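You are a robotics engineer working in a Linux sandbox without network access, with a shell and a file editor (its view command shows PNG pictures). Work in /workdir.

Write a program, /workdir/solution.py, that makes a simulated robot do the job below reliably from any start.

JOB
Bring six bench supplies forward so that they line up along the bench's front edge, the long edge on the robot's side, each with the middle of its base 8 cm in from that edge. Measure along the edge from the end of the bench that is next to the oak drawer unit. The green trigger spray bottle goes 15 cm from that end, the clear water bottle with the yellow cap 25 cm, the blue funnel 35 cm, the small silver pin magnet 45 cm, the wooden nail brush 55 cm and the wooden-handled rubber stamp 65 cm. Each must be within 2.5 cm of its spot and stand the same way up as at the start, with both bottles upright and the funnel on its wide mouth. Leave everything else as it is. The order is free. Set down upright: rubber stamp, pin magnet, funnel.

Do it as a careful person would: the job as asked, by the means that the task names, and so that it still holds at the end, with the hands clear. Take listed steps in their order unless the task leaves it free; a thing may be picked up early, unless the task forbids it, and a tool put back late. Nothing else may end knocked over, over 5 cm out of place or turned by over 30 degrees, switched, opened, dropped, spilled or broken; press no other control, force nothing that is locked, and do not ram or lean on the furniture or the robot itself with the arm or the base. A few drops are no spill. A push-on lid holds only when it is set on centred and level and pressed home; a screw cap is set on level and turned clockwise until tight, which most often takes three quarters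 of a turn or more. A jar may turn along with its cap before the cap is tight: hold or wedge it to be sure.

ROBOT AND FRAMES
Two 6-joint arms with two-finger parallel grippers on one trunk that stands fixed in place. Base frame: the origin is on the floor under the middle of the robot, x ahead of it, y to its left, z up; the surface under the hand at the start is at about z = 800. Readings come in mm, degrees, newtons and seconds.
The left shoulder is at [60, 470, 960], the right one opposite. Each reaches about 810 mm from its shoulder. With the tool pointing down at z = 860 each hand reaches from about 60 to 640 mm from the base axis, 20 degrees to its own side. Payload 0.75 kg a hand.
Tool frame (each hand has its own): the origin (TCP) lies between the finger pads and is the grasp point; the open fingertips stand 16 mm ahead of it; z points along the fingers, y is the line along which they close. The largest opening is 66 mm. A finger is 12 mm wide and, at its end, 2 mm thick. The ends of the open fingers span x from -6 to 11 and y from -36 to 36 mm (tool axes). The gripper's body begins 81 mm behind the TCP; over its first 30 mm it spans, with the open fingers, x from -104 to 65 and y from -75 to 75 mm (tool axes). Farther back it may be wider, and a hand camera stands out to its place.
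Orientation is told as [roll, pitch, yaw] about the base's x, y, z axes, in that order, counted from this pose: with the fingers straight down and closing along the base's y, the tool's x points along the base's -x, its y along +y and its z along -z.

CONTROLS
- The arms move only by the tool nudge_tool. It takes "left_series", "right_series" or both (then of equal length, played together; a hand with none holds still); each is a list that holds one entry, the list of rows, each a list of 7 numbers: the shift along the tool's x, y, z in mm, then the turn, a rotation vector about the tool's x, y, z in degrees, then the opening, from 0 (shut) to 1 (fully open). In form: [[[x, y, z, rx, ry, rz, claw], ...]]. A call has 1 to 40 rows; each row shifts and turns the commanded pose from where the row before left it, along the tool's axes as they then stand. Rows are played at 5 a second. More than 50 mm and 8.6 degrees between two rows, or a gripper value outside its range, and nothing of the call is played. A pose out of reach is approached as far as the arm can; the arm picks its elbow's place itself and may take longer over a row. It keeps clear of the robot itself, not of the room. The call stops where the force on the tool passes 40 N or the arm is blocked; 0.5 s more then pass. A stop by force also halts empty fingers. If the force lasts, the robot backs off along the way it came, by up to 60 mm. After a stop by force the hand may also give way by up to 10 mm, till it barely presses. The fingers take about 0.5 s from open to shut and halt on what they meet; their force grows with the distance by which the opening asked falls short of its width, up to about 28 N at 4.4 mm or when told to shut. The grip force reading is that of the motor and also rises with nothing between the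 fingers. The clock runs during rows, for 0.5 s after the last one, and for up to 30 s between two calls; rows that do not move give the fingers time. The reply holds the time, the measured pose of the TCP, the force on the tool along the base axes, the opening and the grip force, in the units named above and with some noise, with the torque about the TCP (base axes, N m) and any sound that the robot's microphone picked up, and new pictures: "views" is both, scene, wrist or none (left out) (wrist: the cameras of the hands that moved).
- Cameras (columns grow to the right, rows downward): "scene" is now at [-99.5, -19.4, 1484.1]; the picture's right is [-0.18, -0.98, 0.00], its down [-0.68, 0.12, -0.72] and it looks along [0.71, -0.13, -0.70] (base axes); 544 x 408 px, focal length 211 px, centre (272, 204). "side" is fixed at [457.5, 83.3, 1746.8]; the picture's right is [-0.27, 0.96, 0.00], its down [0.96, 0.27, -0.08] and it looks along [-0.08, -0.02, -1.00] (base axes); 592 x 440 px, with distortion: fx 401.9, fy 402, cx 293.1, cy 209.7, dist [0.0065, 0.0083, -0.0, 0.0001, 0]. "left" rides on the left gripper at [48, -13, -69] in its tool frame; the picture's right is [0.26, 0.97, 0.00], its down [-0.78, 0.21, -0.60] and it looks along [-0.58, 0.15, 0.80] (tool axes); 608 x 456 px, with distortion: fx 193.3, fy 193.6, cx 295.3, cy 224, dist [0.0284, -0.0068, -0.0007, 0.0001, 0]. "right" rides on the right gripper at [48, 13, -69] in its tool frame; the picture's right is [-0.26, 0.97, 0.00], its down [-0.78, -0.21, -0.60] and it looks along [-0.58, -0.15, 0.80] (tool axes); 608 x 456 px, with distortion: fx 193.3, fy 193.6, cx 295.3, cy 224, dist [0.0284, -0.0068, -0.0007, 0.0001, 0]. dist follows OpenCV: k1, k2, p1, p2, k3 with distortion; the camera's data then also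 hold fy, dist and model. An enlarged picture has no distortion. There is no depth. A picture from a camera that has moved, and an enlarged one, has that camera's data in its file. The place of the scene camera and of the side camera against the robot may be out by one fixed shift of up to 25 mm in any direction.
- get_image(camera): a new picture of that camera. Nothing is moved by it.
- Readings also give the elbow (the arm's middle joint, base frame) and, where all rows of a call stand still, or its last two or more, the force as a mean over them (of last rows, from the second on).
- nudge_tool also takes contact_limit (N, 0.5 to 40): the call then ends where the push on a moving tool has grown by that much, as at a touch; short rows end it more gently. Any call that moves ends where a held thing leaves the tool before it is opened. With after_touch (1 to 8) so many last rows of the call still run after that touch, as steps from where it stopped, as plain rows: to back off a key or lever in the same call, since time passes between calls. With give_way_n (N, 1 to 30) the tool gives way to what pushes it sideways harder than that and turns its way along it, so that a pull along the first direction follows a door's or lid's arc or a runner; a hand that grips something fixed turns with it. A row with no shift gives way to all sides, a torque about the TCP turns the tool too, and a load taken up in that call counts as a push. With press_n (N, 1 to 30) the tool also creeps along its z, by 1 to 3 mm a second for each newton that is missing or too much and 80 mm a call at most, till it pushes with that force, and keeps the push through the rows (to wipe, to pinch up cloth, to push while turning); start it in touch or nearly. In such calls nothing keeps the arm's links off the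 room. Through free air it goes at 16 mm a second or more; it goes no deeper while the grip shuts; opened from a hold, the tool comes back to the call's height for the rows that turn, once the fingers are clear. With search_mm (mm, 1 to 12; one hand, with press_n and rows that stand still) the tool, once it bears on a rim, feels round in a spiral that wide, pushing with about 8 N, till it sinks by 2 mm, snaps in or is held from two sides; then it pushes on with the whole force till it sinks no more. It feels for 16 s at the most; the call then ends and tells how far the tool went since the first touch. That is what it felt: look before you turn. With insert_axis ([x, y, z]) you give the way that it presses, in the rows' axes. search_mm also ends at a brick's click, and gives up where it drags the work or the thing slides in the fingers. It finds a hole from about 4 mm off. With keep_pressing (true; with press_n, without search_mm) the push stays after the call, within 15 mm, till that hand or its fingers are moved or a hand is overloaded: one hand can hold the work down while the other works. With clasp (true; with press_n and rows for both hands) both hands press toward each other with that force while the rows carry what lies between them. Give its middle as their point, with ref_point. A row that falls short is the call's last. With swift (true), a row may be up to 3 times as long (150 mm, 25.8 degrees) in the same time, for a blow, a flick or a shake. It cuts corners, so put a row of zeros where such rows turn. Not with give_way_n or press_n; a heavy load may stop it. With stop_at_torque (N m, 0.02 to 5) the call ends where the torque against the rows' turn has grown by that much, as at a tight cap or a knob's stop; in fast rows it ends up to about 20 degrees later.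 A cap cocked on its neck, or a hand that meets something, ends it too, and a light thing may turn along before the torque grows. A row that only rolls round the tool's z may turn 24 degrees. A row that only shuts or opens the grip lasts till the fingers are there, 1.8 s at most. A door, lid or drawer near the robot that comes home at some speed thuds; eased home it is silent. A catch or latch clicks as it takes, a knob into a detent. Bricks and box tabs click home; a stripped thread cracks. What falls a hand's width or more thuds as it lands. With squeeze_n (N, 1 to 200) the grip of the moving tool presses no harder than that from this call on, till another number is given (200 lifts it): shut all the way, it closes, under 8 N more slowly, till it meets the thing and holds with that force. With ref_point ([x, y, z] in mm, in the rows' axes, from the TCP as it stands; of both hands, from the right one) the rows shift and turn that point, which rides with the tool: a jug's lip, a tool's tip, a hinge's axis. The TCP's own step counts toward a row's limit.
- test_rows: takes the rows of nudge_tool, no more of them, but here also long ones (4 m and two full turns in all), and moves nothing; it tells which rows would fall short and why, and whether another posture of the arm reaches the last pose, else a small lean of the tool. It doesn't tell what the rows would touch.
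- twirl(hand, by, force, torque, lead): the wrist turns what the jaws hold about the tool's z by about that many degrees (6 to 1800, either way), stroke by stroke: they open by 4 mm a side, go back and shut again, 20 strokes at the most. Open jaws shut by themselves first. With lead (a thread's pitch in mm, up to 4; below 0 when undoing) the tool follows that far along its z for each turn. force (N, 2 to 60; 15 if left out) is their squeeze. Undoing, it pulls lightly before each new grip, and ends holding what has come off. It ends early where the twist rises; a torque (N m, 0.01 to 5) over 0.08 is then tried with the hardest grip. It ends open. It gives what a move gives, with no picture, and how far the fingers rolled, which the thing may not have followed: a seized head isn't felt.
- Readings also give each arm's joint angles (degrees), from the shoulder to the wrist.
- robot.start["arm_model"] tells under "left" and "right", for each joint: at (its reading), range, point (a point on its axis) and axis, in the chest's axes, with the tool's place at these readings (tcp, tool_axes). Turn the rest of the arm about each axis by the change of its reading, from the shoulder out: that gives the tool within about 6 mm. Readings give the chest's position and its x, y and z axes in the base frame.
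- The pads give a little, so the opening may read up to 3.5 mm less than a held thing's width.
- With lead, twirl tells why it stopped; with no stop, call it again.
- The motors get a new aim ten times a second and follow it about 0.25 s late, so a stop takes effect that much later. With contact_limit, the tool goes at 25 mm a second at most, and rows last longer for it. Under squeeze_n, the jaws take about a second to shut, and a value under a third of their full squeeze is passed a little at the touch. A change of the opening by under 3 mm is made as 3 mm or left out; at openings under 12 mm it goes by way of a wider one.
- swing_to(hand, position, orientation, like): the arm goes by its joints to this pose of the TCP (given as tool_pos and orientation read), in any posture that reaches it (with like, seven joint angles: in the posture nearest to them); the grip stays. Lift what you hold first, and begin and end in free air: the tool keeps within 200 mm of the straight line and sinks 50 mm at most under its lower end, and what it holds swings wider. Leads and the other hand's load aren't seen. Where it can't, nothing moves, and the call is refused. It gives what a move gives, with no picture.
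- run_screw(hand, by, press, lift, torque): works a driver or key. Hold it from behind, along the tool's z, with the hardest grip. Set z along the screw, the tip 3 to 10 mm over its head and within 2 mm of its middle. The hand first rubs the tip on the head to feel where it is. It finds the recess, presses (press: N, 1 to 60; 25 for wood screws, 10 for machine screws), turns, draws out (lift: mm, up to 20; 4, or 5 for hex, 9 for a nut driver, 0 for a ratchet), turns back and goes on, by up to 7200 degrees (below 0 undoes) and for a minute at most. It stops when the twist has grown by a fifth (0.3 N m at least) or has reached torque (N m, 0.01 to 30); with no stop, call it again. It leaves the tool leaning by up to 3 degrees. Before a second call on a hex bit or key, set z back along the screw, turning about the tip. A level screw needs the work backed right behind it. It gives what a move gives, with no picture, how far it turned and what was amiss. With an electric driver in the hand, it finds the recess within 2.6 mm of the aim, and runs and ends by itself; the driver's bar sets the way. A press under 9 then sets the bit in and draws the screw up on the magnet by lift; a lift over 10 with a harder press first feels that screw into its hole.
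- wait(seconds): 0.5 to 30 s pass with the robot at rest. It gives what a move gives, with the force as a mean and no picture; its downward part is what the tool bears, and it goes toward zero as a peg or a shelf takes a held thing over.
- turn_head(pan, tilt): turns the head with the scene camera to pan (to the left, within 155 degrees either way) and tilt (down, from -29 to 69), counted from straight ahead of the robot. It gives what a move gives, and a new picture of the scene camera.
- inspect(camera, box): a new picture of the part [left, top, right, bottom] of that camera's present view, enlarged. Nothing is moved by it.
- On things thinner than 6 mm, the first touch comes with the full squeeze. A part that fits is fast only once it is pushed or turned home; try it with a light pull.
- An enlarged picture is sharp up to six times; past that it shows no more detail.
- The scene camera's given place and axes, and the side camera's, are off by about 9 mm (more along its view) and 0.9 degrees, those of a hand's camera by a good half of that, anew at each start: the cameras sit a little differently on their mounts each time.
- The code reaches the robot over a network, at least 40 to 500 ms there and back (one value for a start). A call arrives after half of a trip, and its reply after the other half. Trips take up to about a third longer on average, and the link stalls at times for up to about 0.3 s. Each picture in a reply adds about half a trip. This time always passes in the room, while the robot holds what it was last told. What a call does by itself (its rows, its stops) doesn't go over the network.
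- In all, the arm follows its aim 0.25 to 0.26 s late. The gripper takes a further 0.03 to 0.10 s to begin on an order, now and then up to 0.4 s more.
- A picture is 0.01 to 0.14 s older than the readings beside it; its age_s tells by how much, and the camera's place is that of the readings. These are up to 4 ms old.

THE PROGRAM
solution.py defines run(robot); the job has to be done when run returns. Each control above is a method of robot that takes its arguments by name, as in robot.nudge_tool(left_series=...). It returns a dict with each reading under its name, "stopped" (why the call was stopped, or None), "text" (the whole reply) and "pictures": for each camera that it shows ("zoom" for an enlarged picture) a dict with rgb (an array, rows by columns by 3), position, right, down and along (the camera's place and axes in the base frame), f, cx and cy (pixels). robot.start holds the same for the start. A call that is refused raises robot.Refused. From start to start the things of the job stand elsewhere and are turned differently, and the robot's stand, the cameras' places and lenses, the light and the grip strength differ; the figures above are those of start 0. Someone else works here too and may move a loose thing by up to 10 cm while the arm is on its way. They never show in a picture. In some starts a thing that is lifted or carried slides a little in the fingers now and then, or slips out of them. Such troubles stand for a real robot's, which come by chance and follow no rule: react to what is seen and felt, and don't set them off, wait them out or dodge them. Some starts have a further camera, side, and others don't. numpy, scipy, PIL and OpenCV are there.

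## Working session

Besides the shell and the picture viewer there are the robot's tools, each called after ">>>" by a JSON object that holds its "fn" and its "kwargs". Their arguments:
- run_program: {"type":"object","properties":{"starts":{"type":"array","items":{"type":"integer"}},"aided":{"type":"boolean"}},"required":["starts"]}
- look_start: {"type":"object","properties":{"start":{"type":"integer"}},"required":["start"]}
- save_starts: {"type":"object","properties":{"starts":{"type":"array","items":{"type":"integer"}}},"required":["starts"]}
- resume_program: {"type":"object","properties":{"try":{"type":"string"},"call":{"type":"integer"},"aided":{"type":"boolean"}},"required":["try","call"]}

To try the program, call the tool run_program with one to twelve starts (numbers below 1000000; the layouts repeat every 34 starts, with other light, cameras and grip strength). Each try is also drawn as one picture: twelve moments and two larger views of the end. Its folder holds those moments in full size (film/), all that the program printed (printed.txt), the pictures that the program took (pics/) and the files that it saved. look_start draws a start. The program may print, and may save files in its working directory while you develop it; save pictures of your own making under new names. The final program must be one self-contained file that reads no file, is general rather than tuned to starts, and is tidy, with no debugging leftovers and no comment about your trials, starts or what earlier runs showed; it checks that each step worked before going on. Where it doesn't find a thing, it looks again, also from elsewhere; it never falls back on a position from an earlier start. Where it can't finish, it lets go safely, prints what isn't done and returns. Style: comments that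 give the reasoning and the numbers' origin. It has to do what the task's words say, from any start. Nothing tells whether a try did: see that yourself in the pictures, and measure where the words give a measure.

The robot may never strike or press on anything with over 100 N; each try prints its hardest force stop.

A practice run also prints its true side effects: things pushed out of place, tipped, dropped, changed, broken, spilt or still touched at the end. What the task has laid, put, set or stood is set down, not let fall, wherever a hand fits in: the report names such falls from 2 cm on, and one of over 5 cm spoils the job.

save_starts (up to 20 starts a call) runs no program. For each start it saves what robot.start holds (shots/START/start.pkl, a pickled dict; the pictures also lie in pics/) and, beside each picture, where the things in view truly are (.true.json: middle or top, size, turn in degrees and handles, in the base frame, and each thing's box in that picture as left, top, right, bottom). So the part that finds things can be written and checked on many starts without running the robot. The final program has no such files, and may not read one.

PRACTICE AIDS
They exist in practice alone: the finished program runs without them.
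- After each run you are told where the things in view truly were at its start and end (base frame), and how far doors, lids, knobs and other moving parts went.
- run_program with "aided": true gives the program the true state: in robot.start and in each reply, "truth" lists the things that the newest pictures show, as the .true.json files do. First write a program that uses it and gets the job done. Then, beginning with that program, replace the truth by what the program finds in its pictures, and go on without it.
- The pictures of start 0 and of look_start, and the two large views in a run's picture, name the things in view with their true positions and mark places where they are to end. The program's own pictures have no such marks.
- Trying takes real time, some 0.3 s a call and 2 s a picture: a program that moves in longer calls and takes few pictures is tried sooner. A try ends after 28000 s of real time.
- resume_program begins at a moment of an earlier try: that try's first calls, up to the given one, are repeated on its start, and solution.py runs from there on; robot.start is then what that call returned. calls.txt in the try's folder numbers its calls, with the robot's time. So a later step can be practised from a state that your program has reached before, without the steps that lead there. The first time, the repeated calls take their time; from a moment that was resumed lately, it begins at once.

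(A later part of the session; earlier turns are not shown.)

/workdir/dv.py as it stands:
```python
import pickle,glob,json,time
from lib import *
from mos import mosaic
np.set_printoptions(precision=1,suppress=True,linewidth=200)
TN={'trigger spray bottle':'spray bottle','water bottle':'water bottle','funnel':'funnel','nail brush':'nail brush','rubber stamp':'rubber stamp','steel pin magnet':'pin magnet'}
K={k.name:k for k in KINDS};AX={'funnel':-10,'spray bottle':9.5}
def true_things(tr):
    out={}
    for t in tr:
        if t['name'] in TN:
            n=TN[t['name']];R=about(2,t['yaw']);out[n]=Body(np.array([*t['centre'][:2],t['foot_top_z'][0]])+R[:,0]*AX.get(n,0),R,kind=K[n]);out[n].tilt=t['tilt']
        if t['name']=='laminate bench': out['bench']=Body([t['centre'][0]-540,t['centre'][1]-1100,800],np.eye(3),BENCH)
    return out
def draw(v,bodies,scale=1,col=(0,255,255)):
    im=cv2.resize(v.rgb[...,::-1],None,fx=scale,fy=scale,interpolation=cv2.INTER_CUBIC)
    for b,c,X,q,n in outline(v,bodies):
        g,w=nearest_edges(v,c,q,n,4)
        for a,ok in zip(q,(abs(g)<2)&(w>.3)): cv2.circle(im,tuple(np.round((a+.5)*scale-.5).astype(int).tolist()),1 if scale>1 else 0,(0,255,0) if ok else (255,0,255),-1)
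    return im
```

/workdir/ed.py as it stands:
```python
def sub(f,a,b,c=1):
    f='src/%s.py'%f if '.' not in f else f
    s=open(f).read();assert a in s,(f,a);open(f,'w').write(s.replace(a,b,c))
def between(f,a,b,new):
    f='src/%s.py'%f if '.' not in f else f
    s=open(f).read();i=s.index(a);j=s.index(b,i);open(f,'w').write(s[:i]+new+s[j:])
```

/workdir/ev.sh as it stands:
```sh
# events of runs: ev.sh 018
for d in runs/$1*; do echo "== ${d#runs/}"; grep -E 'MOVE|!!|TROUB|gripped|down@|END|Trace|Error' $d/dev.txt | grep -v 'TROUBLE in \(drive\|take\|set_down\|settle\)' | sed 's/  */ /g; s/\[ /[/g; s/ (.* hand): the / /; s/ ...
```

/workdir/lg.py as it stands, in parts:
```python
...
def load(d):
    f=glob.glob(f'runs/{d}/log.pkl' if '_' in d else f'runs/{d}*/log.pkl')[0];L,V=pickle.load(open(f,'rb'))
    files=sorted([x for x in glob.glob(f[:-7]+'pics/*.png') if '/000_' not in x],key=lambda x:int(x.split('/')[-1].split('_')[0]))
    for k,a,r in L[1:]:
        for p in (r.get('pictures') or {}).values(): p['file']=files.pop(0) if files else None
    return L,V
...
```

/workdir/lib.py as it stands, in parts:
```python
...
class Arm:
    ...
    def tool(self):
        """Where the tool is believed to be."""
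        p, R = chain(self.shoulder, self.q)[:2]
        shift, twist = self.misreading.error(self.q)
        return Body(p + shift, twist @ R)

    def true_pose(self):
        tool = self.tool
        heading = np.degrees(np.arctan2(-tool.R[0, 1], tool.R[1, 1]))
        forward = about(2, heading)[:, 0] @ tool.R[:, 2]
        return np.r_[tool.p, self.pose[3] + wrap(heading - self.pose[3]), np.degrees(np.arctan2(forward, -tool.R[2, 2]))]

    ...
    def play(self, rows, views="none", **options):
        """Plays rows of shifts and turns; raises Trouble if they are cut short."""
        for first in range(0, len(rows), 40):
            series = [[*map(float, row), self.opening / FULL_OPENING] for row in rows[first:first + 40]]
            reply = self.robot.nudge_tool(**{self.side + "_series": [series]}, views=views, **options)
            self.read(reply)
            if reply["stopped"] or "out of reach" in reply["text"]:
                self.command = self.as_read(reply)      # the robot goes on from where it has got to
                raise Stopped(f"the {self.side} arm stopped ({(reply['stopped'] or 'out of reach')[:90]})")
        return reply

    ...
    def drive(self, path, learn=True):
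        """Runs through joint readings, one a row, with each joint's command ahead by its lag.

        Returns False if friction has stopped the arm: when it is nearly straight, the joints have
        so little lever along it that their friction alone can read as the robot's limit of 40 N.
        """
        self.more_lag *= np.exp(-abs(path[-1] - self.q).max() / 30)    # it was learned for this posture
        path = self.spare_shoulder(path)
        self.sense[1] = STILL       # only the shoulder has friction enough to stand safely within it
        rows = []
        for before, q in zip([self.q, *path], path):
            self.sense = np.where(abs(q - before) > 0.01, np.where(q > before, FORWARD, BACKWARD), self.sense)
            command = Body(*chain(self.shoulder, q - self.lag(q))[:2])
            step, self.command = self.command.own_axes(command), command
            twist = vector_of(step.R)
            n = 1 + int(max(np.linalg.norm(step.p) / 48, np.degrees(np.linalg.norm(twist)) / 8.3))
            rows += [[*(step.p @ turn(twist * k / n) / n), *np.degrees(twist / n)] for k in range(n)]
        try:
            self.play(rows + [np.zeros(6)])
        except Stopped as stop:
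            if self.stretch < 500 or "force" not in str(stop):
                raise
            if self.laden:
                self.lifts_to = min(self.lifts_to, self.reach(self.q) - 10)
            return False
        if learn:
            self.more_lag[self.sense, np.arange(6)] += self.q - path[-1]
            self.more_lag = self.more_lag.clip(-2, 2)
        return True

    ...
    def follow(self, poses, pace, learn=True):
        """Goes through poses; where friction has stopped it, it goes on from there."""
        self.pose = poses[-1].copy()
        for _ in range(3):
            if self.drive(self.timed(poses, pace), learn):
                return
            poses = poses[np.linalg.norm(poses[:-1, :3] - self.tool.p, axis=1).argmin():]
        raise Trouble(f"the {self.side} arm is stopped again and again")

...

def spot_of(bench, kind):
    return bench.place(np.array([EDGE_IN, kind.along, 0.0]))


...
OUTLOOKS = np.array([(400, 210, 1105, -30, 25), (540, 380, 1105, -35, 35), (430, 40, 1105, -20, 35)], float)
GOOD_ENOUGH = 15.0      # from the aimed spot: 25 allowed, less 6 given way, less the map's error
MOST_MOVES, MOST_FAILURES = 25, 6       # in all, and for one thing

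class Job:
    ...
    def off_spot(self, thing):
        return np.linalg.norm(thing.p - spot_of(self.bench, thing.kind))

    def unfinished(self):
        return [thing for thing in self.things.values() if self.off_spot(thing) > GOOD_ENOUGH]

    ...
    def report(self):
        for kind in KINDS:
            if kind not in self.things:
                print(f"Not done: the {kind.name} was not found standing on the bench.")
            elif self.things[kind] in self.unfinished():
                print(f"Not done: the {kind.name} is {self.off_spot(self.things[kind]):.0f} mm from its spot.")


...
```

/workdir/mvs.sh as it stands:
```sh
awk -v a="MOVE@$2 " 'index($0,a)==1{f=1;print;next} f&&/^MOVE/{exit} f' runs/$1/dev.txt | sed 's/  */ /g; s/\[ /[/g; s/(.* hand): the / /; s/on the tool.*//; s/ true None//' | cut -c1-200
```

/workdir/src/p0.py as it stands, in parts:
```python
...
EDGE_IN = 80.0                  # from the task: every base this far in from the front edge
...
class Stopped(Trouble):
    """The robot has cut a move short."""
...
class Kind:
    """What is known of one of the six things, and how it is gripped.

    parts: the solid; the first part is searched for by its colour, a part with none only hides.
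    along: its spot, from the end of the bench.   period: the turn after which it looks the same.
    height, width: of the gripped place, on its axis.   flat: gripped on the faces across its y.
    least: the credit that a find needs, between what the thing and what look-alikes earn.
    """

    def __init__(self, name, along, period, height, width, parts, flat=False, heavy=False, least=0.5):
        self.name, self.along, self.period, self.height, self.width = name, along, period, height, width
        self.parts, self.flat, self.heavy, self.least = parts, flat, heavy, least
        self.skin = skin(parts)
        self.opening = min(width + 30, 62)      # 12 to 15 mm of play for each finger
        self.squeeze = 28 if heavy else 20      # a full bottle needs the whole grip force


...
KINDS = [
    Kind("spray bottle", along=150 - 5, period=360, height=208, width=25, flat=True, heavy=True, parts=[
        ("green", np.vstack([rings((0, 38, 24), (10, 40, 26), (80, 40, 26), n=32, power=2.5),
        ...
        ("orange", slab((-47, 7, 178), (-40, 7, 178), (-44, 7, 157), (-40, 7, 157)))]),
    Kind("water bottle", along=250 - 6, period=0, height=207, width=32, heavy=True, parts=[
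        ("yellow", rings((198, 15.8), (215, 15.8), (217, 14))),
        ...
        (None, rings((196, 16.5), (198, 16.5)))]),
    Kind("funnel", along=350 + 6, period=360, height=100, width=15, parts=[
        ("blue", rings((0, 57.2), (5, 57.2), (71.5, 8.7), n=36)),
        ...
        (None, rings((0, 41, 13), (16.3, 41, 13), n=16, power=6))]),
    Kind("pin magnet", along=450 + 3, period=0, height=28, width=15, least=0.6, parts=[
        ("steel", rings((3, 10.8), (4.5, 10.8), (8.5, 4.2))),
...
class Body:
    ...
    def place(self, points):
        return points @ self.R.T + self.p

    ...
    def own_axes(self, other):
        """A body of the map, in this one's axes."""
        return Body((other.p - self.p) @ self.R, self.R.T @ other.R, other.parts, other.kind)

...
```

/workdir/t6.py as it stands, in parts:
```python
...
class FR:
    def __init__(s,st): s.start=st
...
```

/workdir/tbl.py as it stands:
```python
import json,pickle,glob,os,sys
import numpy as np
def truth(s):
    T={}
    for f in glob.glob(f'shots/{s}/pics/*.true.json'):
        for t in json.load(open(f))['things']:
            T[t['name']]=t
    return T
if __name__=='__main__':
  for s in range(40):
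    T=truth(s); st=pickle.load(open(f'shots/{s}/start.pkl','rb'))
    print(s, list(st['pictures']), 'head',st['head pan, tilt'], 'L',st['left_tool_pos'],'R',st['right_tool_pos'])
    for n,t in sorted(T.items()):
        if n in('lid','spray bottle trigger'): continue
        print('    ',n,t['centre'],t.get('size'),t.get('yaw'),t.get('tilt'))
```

```bash
cd /workdir && cat src/p1.py
```

```text
# ------------------------------------------------------------------ pictures

def likeness(logs, colour):
    """How much each pixel looks like a colour, 0 to 1, from the logarithms of red, green, blue.

    Ratios of the channels do not change with brightness.  The limits lie between the values of
    the thing and those of the red-brown bench, with room for the cameras' colour casts.
    """
    red, green, blue = logs
    a, b = red - green, green - blue
    if colour == "blue":
        return ramp(b, -0.1, -0.3) * ramp(a, 0.05, -0.1)
    if colour == "green":
        return ramp(a, -0.05, -0.25) * ramp(b, 0, 0.15)
    if colour == "yellow":
        pale = 1 - 0.75 * ramp(green, 5.35, 5.55)       # overexposure washes the colour out
        return ramp((b - a) / pale, 0.15, 0.35) * ramp(a, -0.2, -0.05) * ramp(a, 0.5, 0.35) * ramp(green, 3.6, 4.0)
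    if colour == "orange":
        return ramp(b - a, 0.05, 0.25) * ramp(a, 0, 0.1) * ramp(b, 0.35, 0.5)
    if colour == "wood":
        warm = np.maximum(ramp(b, 0.05, 0.14), 0.8 * ramp(green, 5.45, 5.53))      # or washed out
        return warm * ramp(a - b, 0.2, 0.05) * ramp(a, 0.5, 0.4) * ramp(a, -0.1, -0.03) * ramp(green, 4.2, 4.7)
    if colour == "white":
        return ramp(np.hypot(a, b), 0.25, 0.12) * ramp(green, 4.6, 5)
    if colour == "steel":
        return ramp(abs(a + b), 0.6, 0.15)      # greyer still than the sheen on the bench
    if colour == "clear":
        return ramp(abs(a + b), 0.6, 0.3)
    if colour == "finger":
        return ramp(green, 4.9, 4.6) * np.maximum(ramp(a, 0.45, 0.3), ramp(red, 4.3, 4.0))
    bench = ramp(a, 0.3, 0.45) * ramp(a - b, -0.2, 0.0)
    if colour == "top":     # a falls by about 0.2 to the plate's front face, and again to the floor
        usual = np.median(a[bench > 0.9]) if bench.max() > 0.9 else 0.6
        return ramp(a, usual - 0.36, usual - 0.02)
    return bench


def camera_of(picture):
    axes = np.array([picture["right"], picture["down"], picture["along"]], float).T
    return Body(picture["position"], turn(vector_of(axes)))


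class View:
    """A picture without distortion, from a camera that rides on a carrier at a mount.

    The riders, in the carrier's axes, move with the camera and hide what lies behind them.
    """

    def __init__(self, picture, carrier, mount=ORIGIN, riders=()):
        self.carrier, self.mount, self.riders = carrier, mount, riders
        self.rgb, self.f = np.ascontiguousarray(picture["rgb"]), picture["f"]
        self.centre = np.array([picture["cx"], picture["cy"]]) - 0.5
        if picture.get("dist") is not None:
            lens = [np.array([[self.f, 0, self.centre[0]], [0, fy, self.centre[1]], [0, 0, 1]])
                    for fy in (picture["fy"], self.f)]
            self.rgb = cv2.undistort(self.rgb, lens[0], np.array(picture["dist"], float), None, lens[1])
        self.size = np.array(self.rgb.shape[1::-1])
        self.logs = cv2.split(np.log(cv2.GaussianBlur(self.rgb.astype(np.float32), (0, 0), 0.7) + 10))
        self.maps = {}

    @property
    def camera(self):
        return self.carrier.carry(self.mount)

    def colour(self, name):
        if name not in self.maps:
            self.maps[name] = likeness(self.logs, name)
        return self.maps[name]

    def project(self, points):
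        """Pixels and depths of points of the map."""
        camera = self.camera
        c = (points - camera.p) @ camera.R
        return c[..., :2] / np.maximum(c[..., 2:], 5) * self.f + self.centre, c[..., 2]

    def on_level(self, pixels, z):
        """Where the rays through pixels meet the level z."""
        camera = self.camera
        rays = np.insert((np.asarray(pixels, float) - self.centre) / self.f, 2, 1, axis=-1) @ camera.R.T
        return camera.p + rays * (z - camera.p[2]) / np.minimum(rays[..., 2:], -1e-3)

    def pick(self, image, pixels):
        """The values of an image at pixels; those outside take the border's."""
        at = np.clip(np.round(pixels).astype(int), 0, self.size - 1)
        return image[at[..., 1], at[..., 0]]

    def inside(self, pixels, border=5):
        return ((pixels > border) & (pixels < self.size - 1 - border)).all(-1)


def stitch(tiles):
    """One picture from enlarged tiles of the same view."""
    corners = -np.array([(tile["cx"], tile["cy"]) for tile in tiles])
    origin = corners.min(0)
    at = np.round(corners - origin).astype(int)
    h, w = tiles[0]["rgb"].shape[:2]
    rgb = np.zeros((at[:, 1].max() + h, at[:, 0].max() + w, 3), np.uint8)
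    for tile, (x, y) in zip(tiles, at):
        rgb[y:y + h, x:x + w] = tile["rgb"]
    return dict(tiles[0], rgb=rgb, cx=-origin[0], cy=-origin[1])


# ------------------------------------------------------------------ fitting outlines

def render(view, bodies):
    """The parts in view, far ones first, and an image of their numbers (255: none)."""
    drawn = []
    for body in list(bodies) + [view.carrier.carry(rider) for rider in view.riders]:
        for colour, corners in body.parts:
            colour, points = colour if body in bodies else None, body.place(corners)
            pixels, depth = view.project(points)
            if depth.min() > 8:
                hull = cv2.convexHull(pixels.astype(np.float32), returnPoints=False)[:, 0]
                drawn.append((np.inf if colour == "top" else depth.mean(), body, colour, points[hull], pixels[hull], depth[hull]))
    drawn.sort(key=lambda part: -part[0])
    labels = np.full(view.size[::-1], 255, np.uint8)
    for number, part in enumerate(drawn):
        cv2.fillConvexPoly(labels, np.round(part[4] * 8).astype(np.int32), number, 8, 3)
    return drawn, labels


def outline(view, bodies, wanted=None, step=3.0):
    """Samples of the visible outlines: (body, colour, points, pixels, outward normals) per part."""
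    drawn, labels = render(view, bodies)
    found = []
    for number, (_, body, colour, points, pixels, depth) in enumerate(drawn):
        if colour is None or (wanted is not None and body not in wanted):
            continue
        sides = np.roll(pixels, -1, 0) - pixels
        lengths = np.linalg.norm(sides, axis=1)
        ends = np.r_[0, np.cumsum(lengths)]
        s = np.arange(step / 2, ends[-1], step)
        i = np.searchsorted(ends, s, "right") - 1
        j, t = (i + 1) % len(pixels), (s - ends[i]) / lengths[i]
        at = pixels[i] + sides[i] * t[:, None]
        normals = np.c_[sides[i, 1], -sides[i, 0]] / lengths[i, None]
        t = (t / depth[j] / (t / depth[j] + (1 - t) / depth[i]))[:, None]     # perspective
        on = points[i] * (1 - t) + points[j] * t
        # An edge shows only where its own part lies inside, and nothing nearer or alike outside.
        own, masks = np.zeros(256, bool), np.zeros(256, bool)
        for other, part in enumerate(drawn):
            own[other] = part[2] == colour and part[1] is body
            masks[other] = part[2] == colour or other > number
        keep = view.inside(at) & own[view.pick(labels, at - 2 * normals)]
        for out in (2, 4):
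            keep &= ~masks[view.pick(labels, at + out * normals)]
        local = (on - body.p) @ body.R
        if colour == "top":             # only the front edge and the end are edges of the bench
            keep &= (local[:, 0] < 1) | (local[:, 1] < 1)
        if colour == "finger":          # the wedge's back runs into the rest of the finger
            keep &= local[:, 2] > -45
        if keep.any():
            found.append((body, colour, on[keep], at[keep], normals[keep]))
    return found


def nearest_edges(view, colour, pixels, normals, reach):
    """For each sample: how far out the colour ends in the picture, and how clearly (0 to 1)."""
    s = np.arange(-reach - 4, reach + 4.5)
    line = (pixels[:, None] + s[:, None] * normals[:, None]).astype(np.float32)
    like, rgb = (cv2.remap(image, line, None, cv2.INTER_LINEAR, borderMode=cv2.BORDER_REPLICATE)
                 .astype(np.float32) for image in (view.colour(colour), view.rgb))
    i, row = np.arange(3, len(s) - 3), np.arange(len(pixels))
    drop = np.clip(sum(like[:, i - k] - like[:, i + k] for k in (1, 2, 3)) / 3, 0, 1)
    slope = np.linalg.norm(rgb[:, i + 1] - rgb[:, i - 1] + (rgb[:, i + 2] - rgb[:, i - 2]) / 2, axis=2)
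    merit = drop * np.sqrt(slope) * (1 - 0.4 * (s[i] / (reach + 1)) ** 2)
    best = merit[:, 1:-1].argmax(1) + 1
    for _ in range(2):      # the colour picks the edge; the steepest slope places it
        here = slope[row, best]
        best += np.where(slope[row, best + 1] > here, 1, np.where(slope[row, best - 1] > here, -1, 0))
        best = np.clip(best, 1, len(i) - 2)
    low, mid, high = (slope[row, best + k] for k in (-1, 0, 1))
    fraction = np.clip((high - low) / 2 / np.maximum(2 * mid - low - high, 1e-3), -0.7, 0.7)
    return s[i][best] + fraction, np.clip(2 * drop[row, best], 0, 1) * ramp(mid, 10, 40)


def best_shift(view, samples, radius):
    """The shift in the picture that best lays outlines on their colours, and its mean merit."""
    if not samples:
        return np.zeros(2), 0.0
    steps = np.linspace(-radius, radius, 2 * int(min(radius / 1.5, 20)) + 1)
    shifts = np.stack(np.meshgrid(steps, steps), -1).reshape(-1, 2)
    thin = 1 + sum(len(part[3]) for part in samples) // 150
    merit, count = np.zeros(len(shifts)), 0
    for _, colour, _, pixels, normals in samples:
        at, out = pixels[::thin] + shifts[:, None], normals[::thin]
        for gap in (2, 4):
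            like = view.colour(colour)
            merit += (view.pick(like, at - gap * out) - view.pick(like, at + gap * out)).sum(1)
            count += len(out)
    merit *= 1 - 0.15 * (shifts ** 2).sum(1) / radius ** 2
    return shifts[merit.argmax()], merit.max() / count


def fit(scenes, loose, reaches=(8, 5, 3, 3), shift=None, expected=None):
    """Moves the loose bodies and carriers {body: covariance} till the outlines meet the pictures.

    Each scene is a view and the bodies in it.  It is a robust Gauss-Newton fit that searches ever
    less far (reaches, px); with shift, a first step follows that shift of the picture.  Returns
    the remaining covariances.
    """
    slots = {body: slice(6 * k, 6 * k + 6) for k, body in enumerate(loose)}
    before = [(expected or {}).get(body, body).copy() for body in loose]
    prior = np.zeros((6 * len(loose),) * 2)
    for body, slot in slots.items():
        prior[slot, slot] = np.linalg.inv(loose[body])
    normal = prior
    for reach in ((None,) if shift is not None else ()) + tuple(reaches):
        rows, gaps, weights = [], [], []
        for view, bodies in scenes:
            camera = view.camera
            wanted = None if view.carrier in slots else slots
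            for body, colour, points, pixels, normals in outline(view, bodies, wanted):
                gap, weight = (nearest_edges(view, colour, pixels, normals, reach) if reach
                               else (normals @ shift, np.full(len(pixels), 0.1)))
                c = (points - camera.p) @ camera.R
                g = np.c_[normals, -(normals * c[:, :2]).sum(1) / c[:, 2]] * view.f / c[:, 2:] @ camera.R.T
                row = np.zeros((len(g), len(prior)))
                for mover, sign in ((body, 1), (view.carrier, -1)):
                    if mover in slots:
                        row[:, slots[mover]] = sign * np.c_[g, np.cross(points - mover.p, g)]
                # Neighbouring samples err alike, so a long outline counts for less per sample.
                rows.append(row), gaps.append(gap), weights.append(weight * 8 / (len(g) + 20))
        if not rows:
            break
        A, gap, weight = np.vstack(rows), np.concatenate(gaps), np.concatenate(weights)
        pull = prior @ np.concatenate([body.offset_from(old) for body, old in zip(loose, before)])
        x = np.zeros(len(prior))
        for scale in (reach, reach / 2, max(reach / 4, 1.2)) if reach else (1e3,):
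            w = weight / (1 + ((gap - A @ x) / scale) ** 2) ** 2
            normal = A.T @ (A * w[:, None]) + prior
            x = np.linalg.solve(normal, A.T @ (w * gap) - pull)
        for body, slot in slots.items():
            body.p, body.R = body.p + x[slot][:3], turn(x[slot][3:]) @ body.R
    covariance = np.linalg.inv(normal)
    return {body: covariance[slot, slot] for body, slot in slots.items()}


def agreement(view, bodies, body):
    """The share of a body's visible outline that the picture bears out, and the samples' number."""
    good = [np.zeros(0)]
    for _, colour, _, pixels, normals in outline(view, bodies, [body], 2.0):
        gap, weight = nearest_edges(view, colour, pixels, normals, 4)
        good.append(ramp(weight, 0.1, 0.5) * ramp(abs(gap), 3.0, 1.2))
    good = np.concatenate(good)
    return good.sum() / (len(good) + 3), len(good)


def filling(view, bodies, body):
    """The shares of a body's visible area that show its own colours and bare bench; the area."""
    drawn, labels = render(view, bodies)
    own, bare, area = 0.0, 0.0, 1.0
    for number, (_, owner, colour, _, pixels, _) in enumerate(drawn):
        if owner is body and colour not in (None, "clear"):
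            (x0, y0), (x1, y1) = np.maximum([pixels.min(0), pixels.max(0) + 1], 0).astype(int)
            box = np.s_[y0:y1, x0:x1]
            mask = labels[box] == number
            own += view.colour(colour)[box][mask].sum()
            bare += view.colour("bench")[box][mask].sum()
            area += mask.sum()
    return own / area, bare / area, area


# ------------------------------------------------------------------ finding the bench and the things

STANDING = spread([15, 15, 0], [0, 0, 20])      # a thing on the bench can only slide and turn
FIELD = np.array([[10, 10], [540, 900]])        # the part of the bench that the arms can reach


def find_bench(view):
    """The bench's corner next to the drawer unit, from the largest red-brown patch; or None."""
    mask = (cv2.GaussianBlur(view.colour("top"), (0, 0), 2) > 0.55).astype(np.uint8)
    _, labels, stats, _ = cv2.connectedComponentsWithStats(cv2.morphologyEx(mask, cv2.MORPH_OPEN, np.ones((7, 7))))
    if len(stats) < 2:
        return None
    pixels = np.argwhere(labels[::2, ::2] == 1 + stats[1:, cv2.CC_STAT_AREA].argmax())[:, ::-1] * 2
    patch = view.on_level(pixels, TOP)
    corner = patch[(patch[:, 0] + patch[:, 1]).argmin()]
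    ys = corner[1] + np.arange(40, 640, 30)
    xs = np.array([patch[abs(patch[:, 1] - y) < 3, 0].min(initial=1e4) for y in ys])
    yaw = np.degrees(np.median(np.arctan2(xs[:10] - xs[10:], ys[10:] - ys[:10])))
    bench = Body([corner[0], corner[1], TOP], about(2, yaw), BENCH)
    fit([(view, [bench])], {bench: spread([20, 20, 0], [0, 0, 3])}, (20, 12, 8))
    # The line found may be either edge of the plate's front face: lay both on the picture at once.
    shifts, edges = np.arange(-30, 31.0), [(0, y, z) for y in range(30, 600, 3) for z in (0, -PLATE)]
    level = np.array([view.pick(view.colour("top"), view.project(bench.place(np.add(edges, (x, 0, 0))))[0]).mean()
                      for x in shifts])
    bench.p += bench.R[:, 0] * shifts[3:-3][(level[6:] - level[:-6]).argmax()]
    fit([(view, [bench])], {bench: spread([5, 5, 0], [0, 0, 1])}, (6, 4))
    return bench


def in_field(bench, points):
    local = ((points - bench.p) @ bench.R)[..., :2]
    return ((local > FIELD[0]) & (local < FIELD[1])).all(-1)


def cloud(things):
    """The surface points of things, and one far below the bench so that there is always one."""
    return np.vstack([[0, 0, 0]] + [thing.points for thing in things])


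def gap_between(points, others):
    return cKDTree(others).query(points)[0].min()


def credit(view, others, thing):
    """0 to 1: how well a thing at this pose explains the picture; a hidden part earns little."""
    share, seen = agreement(view, others + [thing], thing)
    whole = sum(len(part[3]) for part in outline(view, [thing], step=2.0))
    own = filling(view, others + [thing], thing)[0]
    return share * ramp(own, 0.1, 0.6) * ramp(seen / max(whole, 1), 0.1, 0.55)


def colour_peaks(view, bench, kind, others, count=10):
    """Pixels where a patch like the first part of a thing lies that no other thing accounts for."""
    colour, corners = kind.parts[0]
    depth = view.project(bench.place(FIELD.mean(0) @ np.eye(2, 3)))[1]
    width = np.sort(np.ptp(corners, axis=0))[1:].mean() * view.f / max(depth, 200)
    like, (drawn, labels) = view.colour(colour).copy(), render(view, others)
    for number, (_, _, own, *_) in enumerate(drawn):
        mask = labels == number
        like[mask] *= 1 - view.colour(own)[mask] if own else 0
    small = cv2.resize(like, None, fx=0.5, fy=0.5, interpolation=cv2.INTER_AREA)
    blob = cv2.GaussianBlur(small, (0, 0), width / 8) - cv2.GaussianBlur(small, (0, 0), width / 2.5)
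    peaks = np.argwhere((blob == cv2.dilate(blob, np.ones((int(width / 3) | 1,) * 2))) & (blob > 0.05))
    peaks = peaks[np.argsort(-blob[tuple(peaks.T)])][:, ::-1] * 2 + 0.5
    return peaks[in_field(bench, view.on_level(peaks, TOP + corners[:, 2].mean()))][:count], width


def best_turn(view, others, thing):
    """Turns a thing on its spot till it covers most of its own colours and least of any other."""
    def merit(R):
        turned = Body(thing.p, R, kind=thing.kind)
        own, _, area = filling(view, others + [turned], turned)
        return area * (own - 0.5)
    thing.R = max(about(2, np.arange(0, max(thing.kind.period, 1), 12)) @ thing.R, key=merit)


def refit(view, others, thing, radius, freedom):
    """A thing as it fits best within radius pixels of where it is expected, and its credit."""
    seen = thing.copy()
    shift = best_shift(view, outline(view, others + [seen], [seen]), radius)[0]
    fit([(view, others + [seen])], {seen: freedom}, (6, 4, 3), shift)
    return seen, credit(view, others, seen)


def sunk(view, others, thing):
    """How far below its believed place a picture clearly shows a thing that hangs in the fingers."""
    drops, credits = (0, 8, 16, 24, 32), []
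    for drop in drops:
        lower = Body(thing.p - drop * UP, thing.R, kind=thing.kind)
        fit([(view, others + [lower])], {lower: spread(2.5, 1.5)}, (5, 3))
        credits.append(credit(view, others, lower))
    return drops[np.argmax(credits)] if max(credits) > max(credits[0] + 0.2, 0.4) else 0


def find_thing(view, bench, kind, others):
    """The best pose of a thing in a picture and its credit: every colour patch, at every turn."""
    peaks, width = colour_peaks(view, bench, kind, others, 25 if kind.parts[0][0] == "steel" else 8)
    middle = kind.parts[0][1].mean(0)
    guesses = []
    for peak, yaw in itertools.product(peaks, np.arange(0, max(kind.period, 1), 22.5)):
        R = bench.R @ about(2, yaw)
        thing = Body(view.on_level(peak, TOP + middle[2]) - R @ middle, R, kind=kind)
        shift, merit = best_shift(view, outline(view, [thing]), max(width / 2.5, 6))
        guesses.append((merit, thing, shift))
    best, best_credit = None, 0.0
    for _, thing, shift in sorted(guesses, key=lambda guess: -guess[0])[:8]:
        fit([(view, others + [thing])], {thing: STANDING}, (6, 4, 3), shift)
        earned = credit(view, others, thing)
        if earned > best_credit and gap_between(thing.points, cloud(others)) > 3:
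            best, best_credit = thing, earned
    if best:
        best_turn(view, others, best)
        fit([(view, others + [best])], {best: STANDING}, (4, 3))
        best_credit = credit(view, others, best)
    return best, best_credit


def find_clutter(view, bench, things):
    """Points above the parts of the bench that show neither bare wood nor one of the six things."""
    known = cv2.dilate((render(view, things)[1] < 255).astype(np.uint8), np.ones((21, 21)))
    foreign = ((cv2.GaussianBlur(view.colour("bench"), (0, 0), 2) < 0.3) & (known == 0)).astype(np.uint8)
    foreign = cv2.morphologyEx(foreign, cv2.MORPH_OPEN, np.ones((13, 13)))
    grid = bench.place(np.mgrid[20:FIELD[1, 0]:15, 20:FIELD[1, 1]:15, 0:1].reshape(3, -1).T)
    pixels = view.project(grid)[0]
    feet = grid[view.inside(pixels) & (view.pick(foreign, pixels) > 0)]
    return np.vstack([[0, 0, 0], feet + 25 * UP, feet + 55 * UP])       # as high as the trays


def find_things(view, bench, kinds, known):
    """{kind: thing} for those found.  A second round knows which things hide or touch which."""
    found = {}
    for kind in 2 * list(kinds):
        others = list(known) + [thing for thing in found.values() if thing.kind is not kind]
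        before = credit(view, others, found[kind]) if kind in found else 0
        if before < 0.8:
            thing, earned = find_thing(view, bench, kind, others)
            if earned > max(kind.least, before):
                found[kind] = thing
    return found
```

```bash
cd /workdir && bash ev.sh 018; ls runs | tail -8; cat t14.py
```

```text
== 018_start1025
MOVE@122 t205 water bottle left [566.6 -22 1007 -20 70 ] -> [366.3 -118.9 1037 -20 70 ] cost 2.8 | gripped w 27.8 |!! call 138 row 3 force | down@166 z 12.2 calls 8
END t 439.3 calls 279 real 567 rss 202
== 018_start1026
MOVE@164 t318 water bottle left [614.1 57.6 1007 -10 70 ] -> [388.7 -49.6 1037 0 70 ] cost 8.7 | gripped w 27.5 |!! call 181 row 3 force | down@196 z 1.9 calls 2
MOVE@205 t397 nail brush left [551.4 27.2 825 -70 40 ] -> [385.4 256.4 855 10 40 ] cost 6 | TROUBLE in look the nail brush is not where it was
END t 535.9 calls 272 real 630 rss 195
== 018_start1033
MOVE@202 t316 spray bottle right [635.7 -151.1 1008 70 70 ] -> [529.3 -105.2 1038 100 70 ] cost 3.2 | gripped w 24.1 |!! call 223 row 3 held thing left the tool
MOVE@232 t363 spray bottle right [639.1 -145.8 1008 50 70 ] -> [352.9 -197.5 1038 100 70 ] cost 5.8 | gripped w 23.9 |!! call 255 row 4 force | down@263 z -0.8 calls 8
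END t 488.6 calls 323 real 575 rss 193
== 018_start1035
MOVE@78 t105 nail brush left [482.2 115.8 825 -100 10 ] -> [406.4 187.4 855 -110 10 ] cost 1.3 | TROUBLE in look the nail brush is not where it was
MOVE@140 t185 water bottle left [604.8 -21.1 1007 -60 80 ] -> [408.5 -118.6 1037 -100 80 ] cost 5.7 | TROUBLE in look the water bottle is not where it was
MOVE@295 t386 water bottle left [604.8 -21.1 1007 -40 60 ] -> [408.5 -118.6 1037 -20 60 ] cost 7.3 | gripped w 28.1 |!! call 321 row 3 force |!! call 322 row 6 force |!! call 323 row 6 force |!! call 324 row 4 force | down@326 z 0.7 calls 3
END t 489.1 calls 381 real 623 rss 241
== 018_start1037
MOVE@197 t357 water bottle left [630.5 5.6 1007 -60 80 ] -> [503.5 -101.1 1037 -80 80 ] cost 5.2 | TROUBLE in look the water bottle is not where it was
MOVE@218 t400 water bottle left [630.5 5.6 1007 -20 80 ] -> [363.2 -63.1 1037 10 80 ] cost 12.7 | gripped w 27.6 |!! call 239 row 3 force | down@256 z 0.4 calls 7
END t 489 calls 266 real 578 rss 194
== 018_start1048
MOVE@190 t306 spray bottle right [629.7 -152.3 1008 70 80 ] -> [345.3 -248.8 1038 110 80 ] cost 10.2 | gripped w 24.4 |!! call 209 row 3 force | down@219 z 4.4 calls 3
END t 415.1 calls 263 real 520 rss 193
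016_start15
017_start821
018_start1025
018_start1026
018_start1033
018_start1035
018_start1037
018_start1048
from lg import *
L,V=load(sys.argv[1]);h=sys.argv[2];sh=np.array([60,470*(1 if h=='left' else -1),960.])
D={d[0]:d for d in pickle.load(open(f'runs/{sys.argv[1]}/drives.pkl','rb'))}
for i in range(int(sys.argv[3]),int(sys.argv[4])):
    n,k,r=L[i]
    if n!='nudge_tool' or h+'_series' not in k: continue
    q=qof(r,h);p,R,pts,ax=chain(sh,q)
    print(i,len(k[h+'_series'][0]),'q',q,'st%d'%np.linalg.norm(pts[3]-sh),'F',np.array(r[h+'_wrist_force']),'z',r[h+'_tool_pos'][2],'lag',(D[i][4]-D[i][5]) if i in D else '', r['stopped'][11:18] if r['stopped'] else '')
```

```bash
cd /workdir && python3 t14.py 018_start1033 right 248 266; python3 - <<'E'
import pickle
L,V=pickle.load(open('runs/018_start1033/log.pkl','rb'))
print(L[255][2]['text'])
print(len(L[255][1]['right_series'][0]))
import numpy as np
np.set_printoptions(precision=1,suppress=True)
print(np.array(L[255][1]['right_series'][0])[:6])
E
```

```text
248 3 q [ 22.1  32.1  78.6  84.1  28.2 -93.6] st504 F [-15.8  -6.5   2. ] z 1005.8 lag [-0.1 -1.   0.6  0.4  0.  -0.4] 
249 3 q [ 22.1  32.1  78.5  84.1  28.2 -93.7] st504 F [-10.6  -4.5   1.9] z 1006.0 lag  
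250 9 q [ 21.8  29.6  76.   74.4  28.8 -83.1] st511 F [  1.9   1.5 -14.3] z 1039.0 lag [-0.   2.4  1.1 -0.4 -0.3 -0. ] 
251 3 q [ 21.9  30.5  75.5  74.8  29.1 -83. ] st513 F [-13.7  -6.2  -2.5] z 1033.4 lag [-0.2 -0.4  0.7 -0.3  0.2 -0. ] 
252 1 q [ 22.   30.5  75.5  74.8  29.1 -83. ] st513 F [-13.8  -5.4  -2.2] z 1033.4 lag  
255 25 q [ 21.   29.8  80.2  77.1  29.8 -87.1] st499 F [-13.3  -6.2  -2.5] z 1007.8 lag  row 4 (
256 5 q [ 21.1  29.5  78.1  73.9  29.7 -83.3] st505 F [  2.5   1.5 -14.7] z 1022.3 lag [ 0.1  3.1 -0.6 -1.2 -0.4  1.6] 
257 3 q [ 20.9  29.1  77.8  72.6  30.1 -82.3] st506 F [ 15.1   7.6 -11.4] z 1027.2 lag [ 0.1  3.2 -1.1 -0.8 -0.2  1.1] 
258 3 q [ 20.9  28.6  78.9  72.7  30.2 -82.7] st503 F [23.3  9.8 -7.6] z 1024.1 lag [-0.   2.9 -1.2 -0.9  0.1  0.6] 
259 3 q [ 21.1  28.8  79.3  73.6  30.2 -82.8] st502 F [-2.8 -0.9 -1. ] z 1021.0 lag [-0.  -0.2 -0.7 -0.4 -0.2  0.3] 
260 3 q [ 21.2  28.8  78.1  73.7  30.2 -82.7] st505 F [-19.3  -6.8  -4.8] z 1029.2 lag [ 0.1 -0.2  0.  -0.3 -0.3  0.7] 
261 3 q [ 21.2  28.9  79.3  72.9  30.2 -82.5] st502 F [ 3.6  1.2 -1.8] z 1018.4 lag [ 0.2 -0.1 -0.8 -0.8 -0.1  1. ] 
262 10 q [ 21.   30.   80.3  78.   29.3 -88.3] st499 F [1.6 1.  1.6] z 1006.8 lag [ 0.2 -0.2 -1.1 -0.6  0.2  0.9] 
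263 6 q [ 21.   30.1  80.4  78.8  29.1 -89. ] st499 F [-7.8 -1.8 -0.3] z 1006.5 lag [ 0.3 -0.5 -1.1 -0.7 -0.6  1.3] 
264 3 q [ 21.   30.1  80.4  78.8  29.1 -89. ] st499 F [ 0.3 -0.5 -0.7] z 1006.5 lag  
265 13 q [ 16.1  13.8  92.1  73.6  34.2 -84. ] st461 F [16.5  6.5 -1.2] z 1079.2 lag [ 0.4  1.2 -1.   0.6 -0.8  0.2] 
time: 396.2
left_tool_pos: [415.5, 430.6, 1187.4]
left_orientation: [1.3, -59.0, -7.8]
left_wrist_force: [0.3, 0.4, 0.3]
left_wrist_torque: [-0.05, 0.03, -0.01]
left_width: 45.4
left_grip_force: 0.0
left_joint angles: [6.4, -32.3, 0.0, 113.7, -0.3, 39.7, -0.5]
left_elbow: [-48.8, 482.1, 1244.9]
right_tool_pos: [620.9, -151.1, 1007.8]
right_orientation: [5.1, -66.3, 47.4]
right_wrist_force: [-13.3, -6.2, -2.5]
right_wrist_torque: [0.09, 0.11, 0.33]
right_width: 23.9
right_grip_force: 28.0
right_joint angles: [21.0, 29.8, 0.0, 80.2, 77.1, 29.8, -87.1]
right_elbow: [247.1, -398.1, 1191.0]
right joints allow a turn about the tool's z of: [260.0, -90.0]
chest position: [0.1, -0.1, 960.0]
chest axes: [[1.0, 0.0, -0.0001], [0.0, 1.0, 0.0], [0.0001, 0.0, 1.0]]
head pan, tilt: [5.0, 48.0]
stops so far: 1, the hardest at 40 N
stopped in row 4 (right hand): the force on the tool passed its limit at 40 N (the readings are from after the stop); the commanded pose is now the measured one
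25
[[-26.    1.6 -20.7   0.5  -2.2  -1.5   0. ]
 [  2.6  -0.1  -5.9  -0.    0.   -0.    0. ]
 [  4.    0.8  -9.   -0.5   0.1  -0.2   0. ]
 [  4.7   2.6 -10.1  -1.3   0.1  -0.4   0. ]
 [  5.4   5.6 -11.6  -2.4   0.2  -0.9   0. ]
 [  4.9   7.6  -9.4  -3.    0.3  -1.2   0. ]]
```

```bash
cd /workdir && bash mvs.sh 018_start1037 218; cat ch5.py | head -60
```

```text
MOVE@218 t400 water bottle left [630.5 5.6 1007. -20. 80. ] -> [363.2 -63.1 1037. 10. 80. ] cost 12.7
 look@225 l d [-0.8 -0.5 1.1] [-0.2 -0.1 -0.1] agree - 0.5 - - - - - target d[0.5 0.2] cr0.45 
 settle 3.0: 3.6 -> 1.8 in 1
 look@228 l d [-0.8 0.4 -0.3] [0. 0.2 0.1] agree - 0.9 - - - - - target d[0.9 -0.4] cr0.93 
 settle 1.5: 3.2 -> 1.4 in 1
 look@231 l d [0.6 -0.1 0.4] [0. 0. -0.] agree - 0.6 - - - - - target d[-0.5 0.1] cr0.55 
 settle 1.5: 2.0 -> 1.0 in 3
 gripped w 27.6 miss [1.3 0.1 0.6]
!! call 239 stopped in row 3  force 
 settle 4.0: 15.6 -> 29.7 in 3
 look@240 l d [0.1 -0.2 -0. ] [-0.1 -0. 0. ] agree - - - - - - held d[0.2 -0. 0.1] lean2.5 z0.3 w27.6
 look@244 l d [0.9 1.2 1.1] [0.8 -1.2 -0. ] agree - - 0.3 - - - held d[0.2 0. 0. ] lean1.4 z29.2 w27.6
 settle 2.0: 3.8 -> 5.5 in 5
 settle 2.0: 5.2 -> 10.1 in 5
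 down@256 z 0.4 calls 7
survey@265 spray [84 146] water [85 231] funne [84 357] rubbe [83 649] nail [83 549] pin m [81 452] clutter 391
END t 489.0 calls 266 real 578 rss 194
from ed import *
sub('p0','''        ("clear", rings((0, 28), (14, 31.5), (128, 32.5), (158, 24), (198, 11)))]),''','''        ("clear", rings((0, 28), (14, 31.5), (128, 32.5), (158, 24), (198, 11))),
        (None, rings((196, 16.5), (198, 16.5)))]),''')
# shoulder at rest: command in the middle of its friction
sub('p2','''self.sense, self.more_lag = np.zeros(6, int), np.zeros((2, 6))''','''self.sense, self.more_lag = np.zeros(6, int), np.zeros((3, 6))''')
between('p2','''        Friction stops a joint short''','''    def spare_shoulder''','''        Friction stops a joint short and the weight pulls it down, the shoulder the more the
        farther the arm reaches out.  The numbers are this arm's usual ones, backward and forward;
        a joint that is to stand still is commanded halfway between.
        """
        reach, load = self.reach(q) / 500, float(self.laden)
        backward = np.array([0.15, 2.5 * reach + 0.6 * load, 0.6 + 0.25 * load, 0.1, 0.4, 0.2])
        forward = np.array([-0.05, 0.6 * reach - 0.65, -0.2 + 0.25 * load, -0.1, 0.0, -0.1])
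        return (np.array([backward, forward, (backward + forward) / 2]) + self.more_lag)[self.sense, np.arange(6)]

''')
sub('p2','''        rows, asked = [], np.zeros(6, bool)
        for before, q in zip([self.q, *path], path):
            moving = abs(q - before) > 0.01
            self.sense, asked = np.where(moving, q > before, self.sense).astype(int), asked | moving
''','''        self.sense[1] = STILL       # only the shoulder has friction enough to stand safely within it
        rows = []
        for before, q in zip([self.q, *path], path):
            self.sense = np.where(abs(q - before) > 0.01, np.where(q > before, FORWARD, BACKWARD), self.sense)
''')
sub('p2','+= asked * (self.q - path[-1])','+= self.q - path[-1]')
sub('p2','''FULL_OPENING = 66.0
''','''FULL_OPENING = 66.0
BACKWARD, FORWARD, STILL = range(3)     # how a joint has last turned
''')
sub('p2','np.zeros(6, int), np.zeros((3, 6))','np.full(6, BACKWARD), np.zeros((3, 6))')
# the thing held is expected where it was gripped
sub('p2','''        self.held = None        # the thing in the fingers, in the tool's axes
''','''        self.held = None        # the thing in the fingers, in the tool's axes
        self.gripped = None     # the same as the fingers closed on it, and as far as it has slid since
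''')
between('p4','''        arm.held.p -= UP @ tool.R''','''    def look(''','''        arm.held = arm.gripped.copy()
        arm.held.p -= UP @ tool.R * sunk(View(picture, tool, arm.mount, riders), self.bodies(), tool.carry(arm.held))
        arm.gripped = arm.held.copy()
        view = View(picture, arm.mount, riders=[arm.mount.own_axes(rider) for rider in riders])
        fit([(view, [arm.held])], {arm.held: spread([3, 1, 3], [1.5, 4, 3])}, (12, 8, 5, 3))

''')
sub('p4','''        self.check_grip(arm)

    def bring''','''        arm.gripped = arm.held.copy()
        self.check_grip(arm)

    def bring''')
sub('p4','filling(view, bodies, target)[0] < 0.5)','filling(view, bodies, target)[0] < 0.4)')
```

```bash
cd /workdir && cat > ch6.py <<'E'
from ed import *
sub('p2','if self.stretch < 500 or','if self.stretch < 440 or')
sub('p2','''        """Goes through poses; where friction has stopped it, it goes on from there."""''','''        """Goes through poses; stopped by friction, it sags, gets back onto its way and goes on."""''')
sub('p2','''            poses = poses[np.linalg.norm(poses[:-1, :3] - self.tool.p, axis=1).argmin():]
''','''            nearest = np.linalg.norm(poses[:, :3] - self.tool.p, axis=1).argmin()
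            poses = np.vstack([self.true_pose(), poses[nearest:]])
''')
sub('p2','''                raise Stopped(f"the {self.side} arm stopped ({(reply['stopped'] or 'out of reach')[:90]})")''',
'''                why = (reply["stopped"] or "a pose is out of reach").split(";")[0]
                raise Stopped(f"the {self.side} arm did not finish its move ({why})")''')
# the task's spot and the give-way apart
sub('p0','''    along: its spot, from the end of the bench.   period: the turn after which it looks the same.
''','''    along: its spot, from the end of the bench.   give: how far beyond that it is aimed.
    period: the turn after which it looks the same.
''')
sub('p0','''    def __init__(self, name, along, period, height, width, parts, flat=False, heavy=False, least=0.5):
        self.name, self.along, self.period, self.height, self.width = name, along, period, height, width
        self.parts, self.flat, self.heavy, self.least = parts, flat, heavy, least
''','''    def __init__(self, name, along, period, height, width, parts, give=0, flat=False, heavy=False, least=0.5):
        self.name, self.along, self.give, self.period = name, along, give, period
        self.height, self.width, self.parts = height, width, parts
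        self.flat, self.heavy, self.least = flat, heavy, least
''')
sub('p0','along=150 - 5,','along=150, give=-5,')
sub('p0','along=250 - 6,','along=250, give=-5,')
sub('p0','along=350 + 6,','along=350, give=6,')
sub('p0','along=450 + 3,','along=450, give=3,')
sub('p3','''def spot_of(bench, kind):
    return bench.place(np.array([EDGE_IN, kind.along, 0.0]))
''','''def spot_of(bench, kind):
    return bench.place(np.array([EDGE_IN, kind.along + kind.give, 0.0]))
''')
sub('p4','''GOOD_ENOUGH = 15.0      # from the aimed spot: 25 allowed, less 6 given way, less the map's error
''','''ALLOWED = 25.0          # from the task
GOOD_ENOUGH = 17.0      # leaves room for twice the map's error of about 4 mm
''')
sub('p4','''        return np.linalg.norm(thing.p - spot_of(self.bench, thing.kind))
''','''        return np.linalg.norm(self.bench.own_axes(thing).p[:2] - [EDGE_IN, thing.kind.along])
''')
sub('p4','''            elif self.things[kind] in self.unfinished():
''','''            elif self.off_spot(self.things[kind]) > ALLOWED:
''')
E
python3 ch6.py && python3 build.py dev && cat build.py && python3 t6.py 5 7
```

```text
import sys,glob
s=''.join(open(f).read() for f in sorted(glob.glob('src/p[0-9].py')))
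open('lib.py','w').write(s)
if len(sys.argv)>1: open('solution.py','w').write(s+(open('src/dev.py').read() if sys.argv[1]=='dev' else ''))
5 9s staL t20 10>10 c0.6|watL t60 -30>-20 w519>531 c2.7|magL t10 0>0 c1.9|bruL t0 -100>-130 c2.7|funL t50 -50>-100 c2.4|sprR t70 70>100 w513>332 c6.4
6 16s sprR t40 90>90 w503>387 c1.2|magL t20 10>10 c0.7|staL t20 20>19 c0.5|funL t50 -40>9 c4.9|watL t80 -70>-120 w552>563 c11.9|bruL t40 -70>10 c5.7
```

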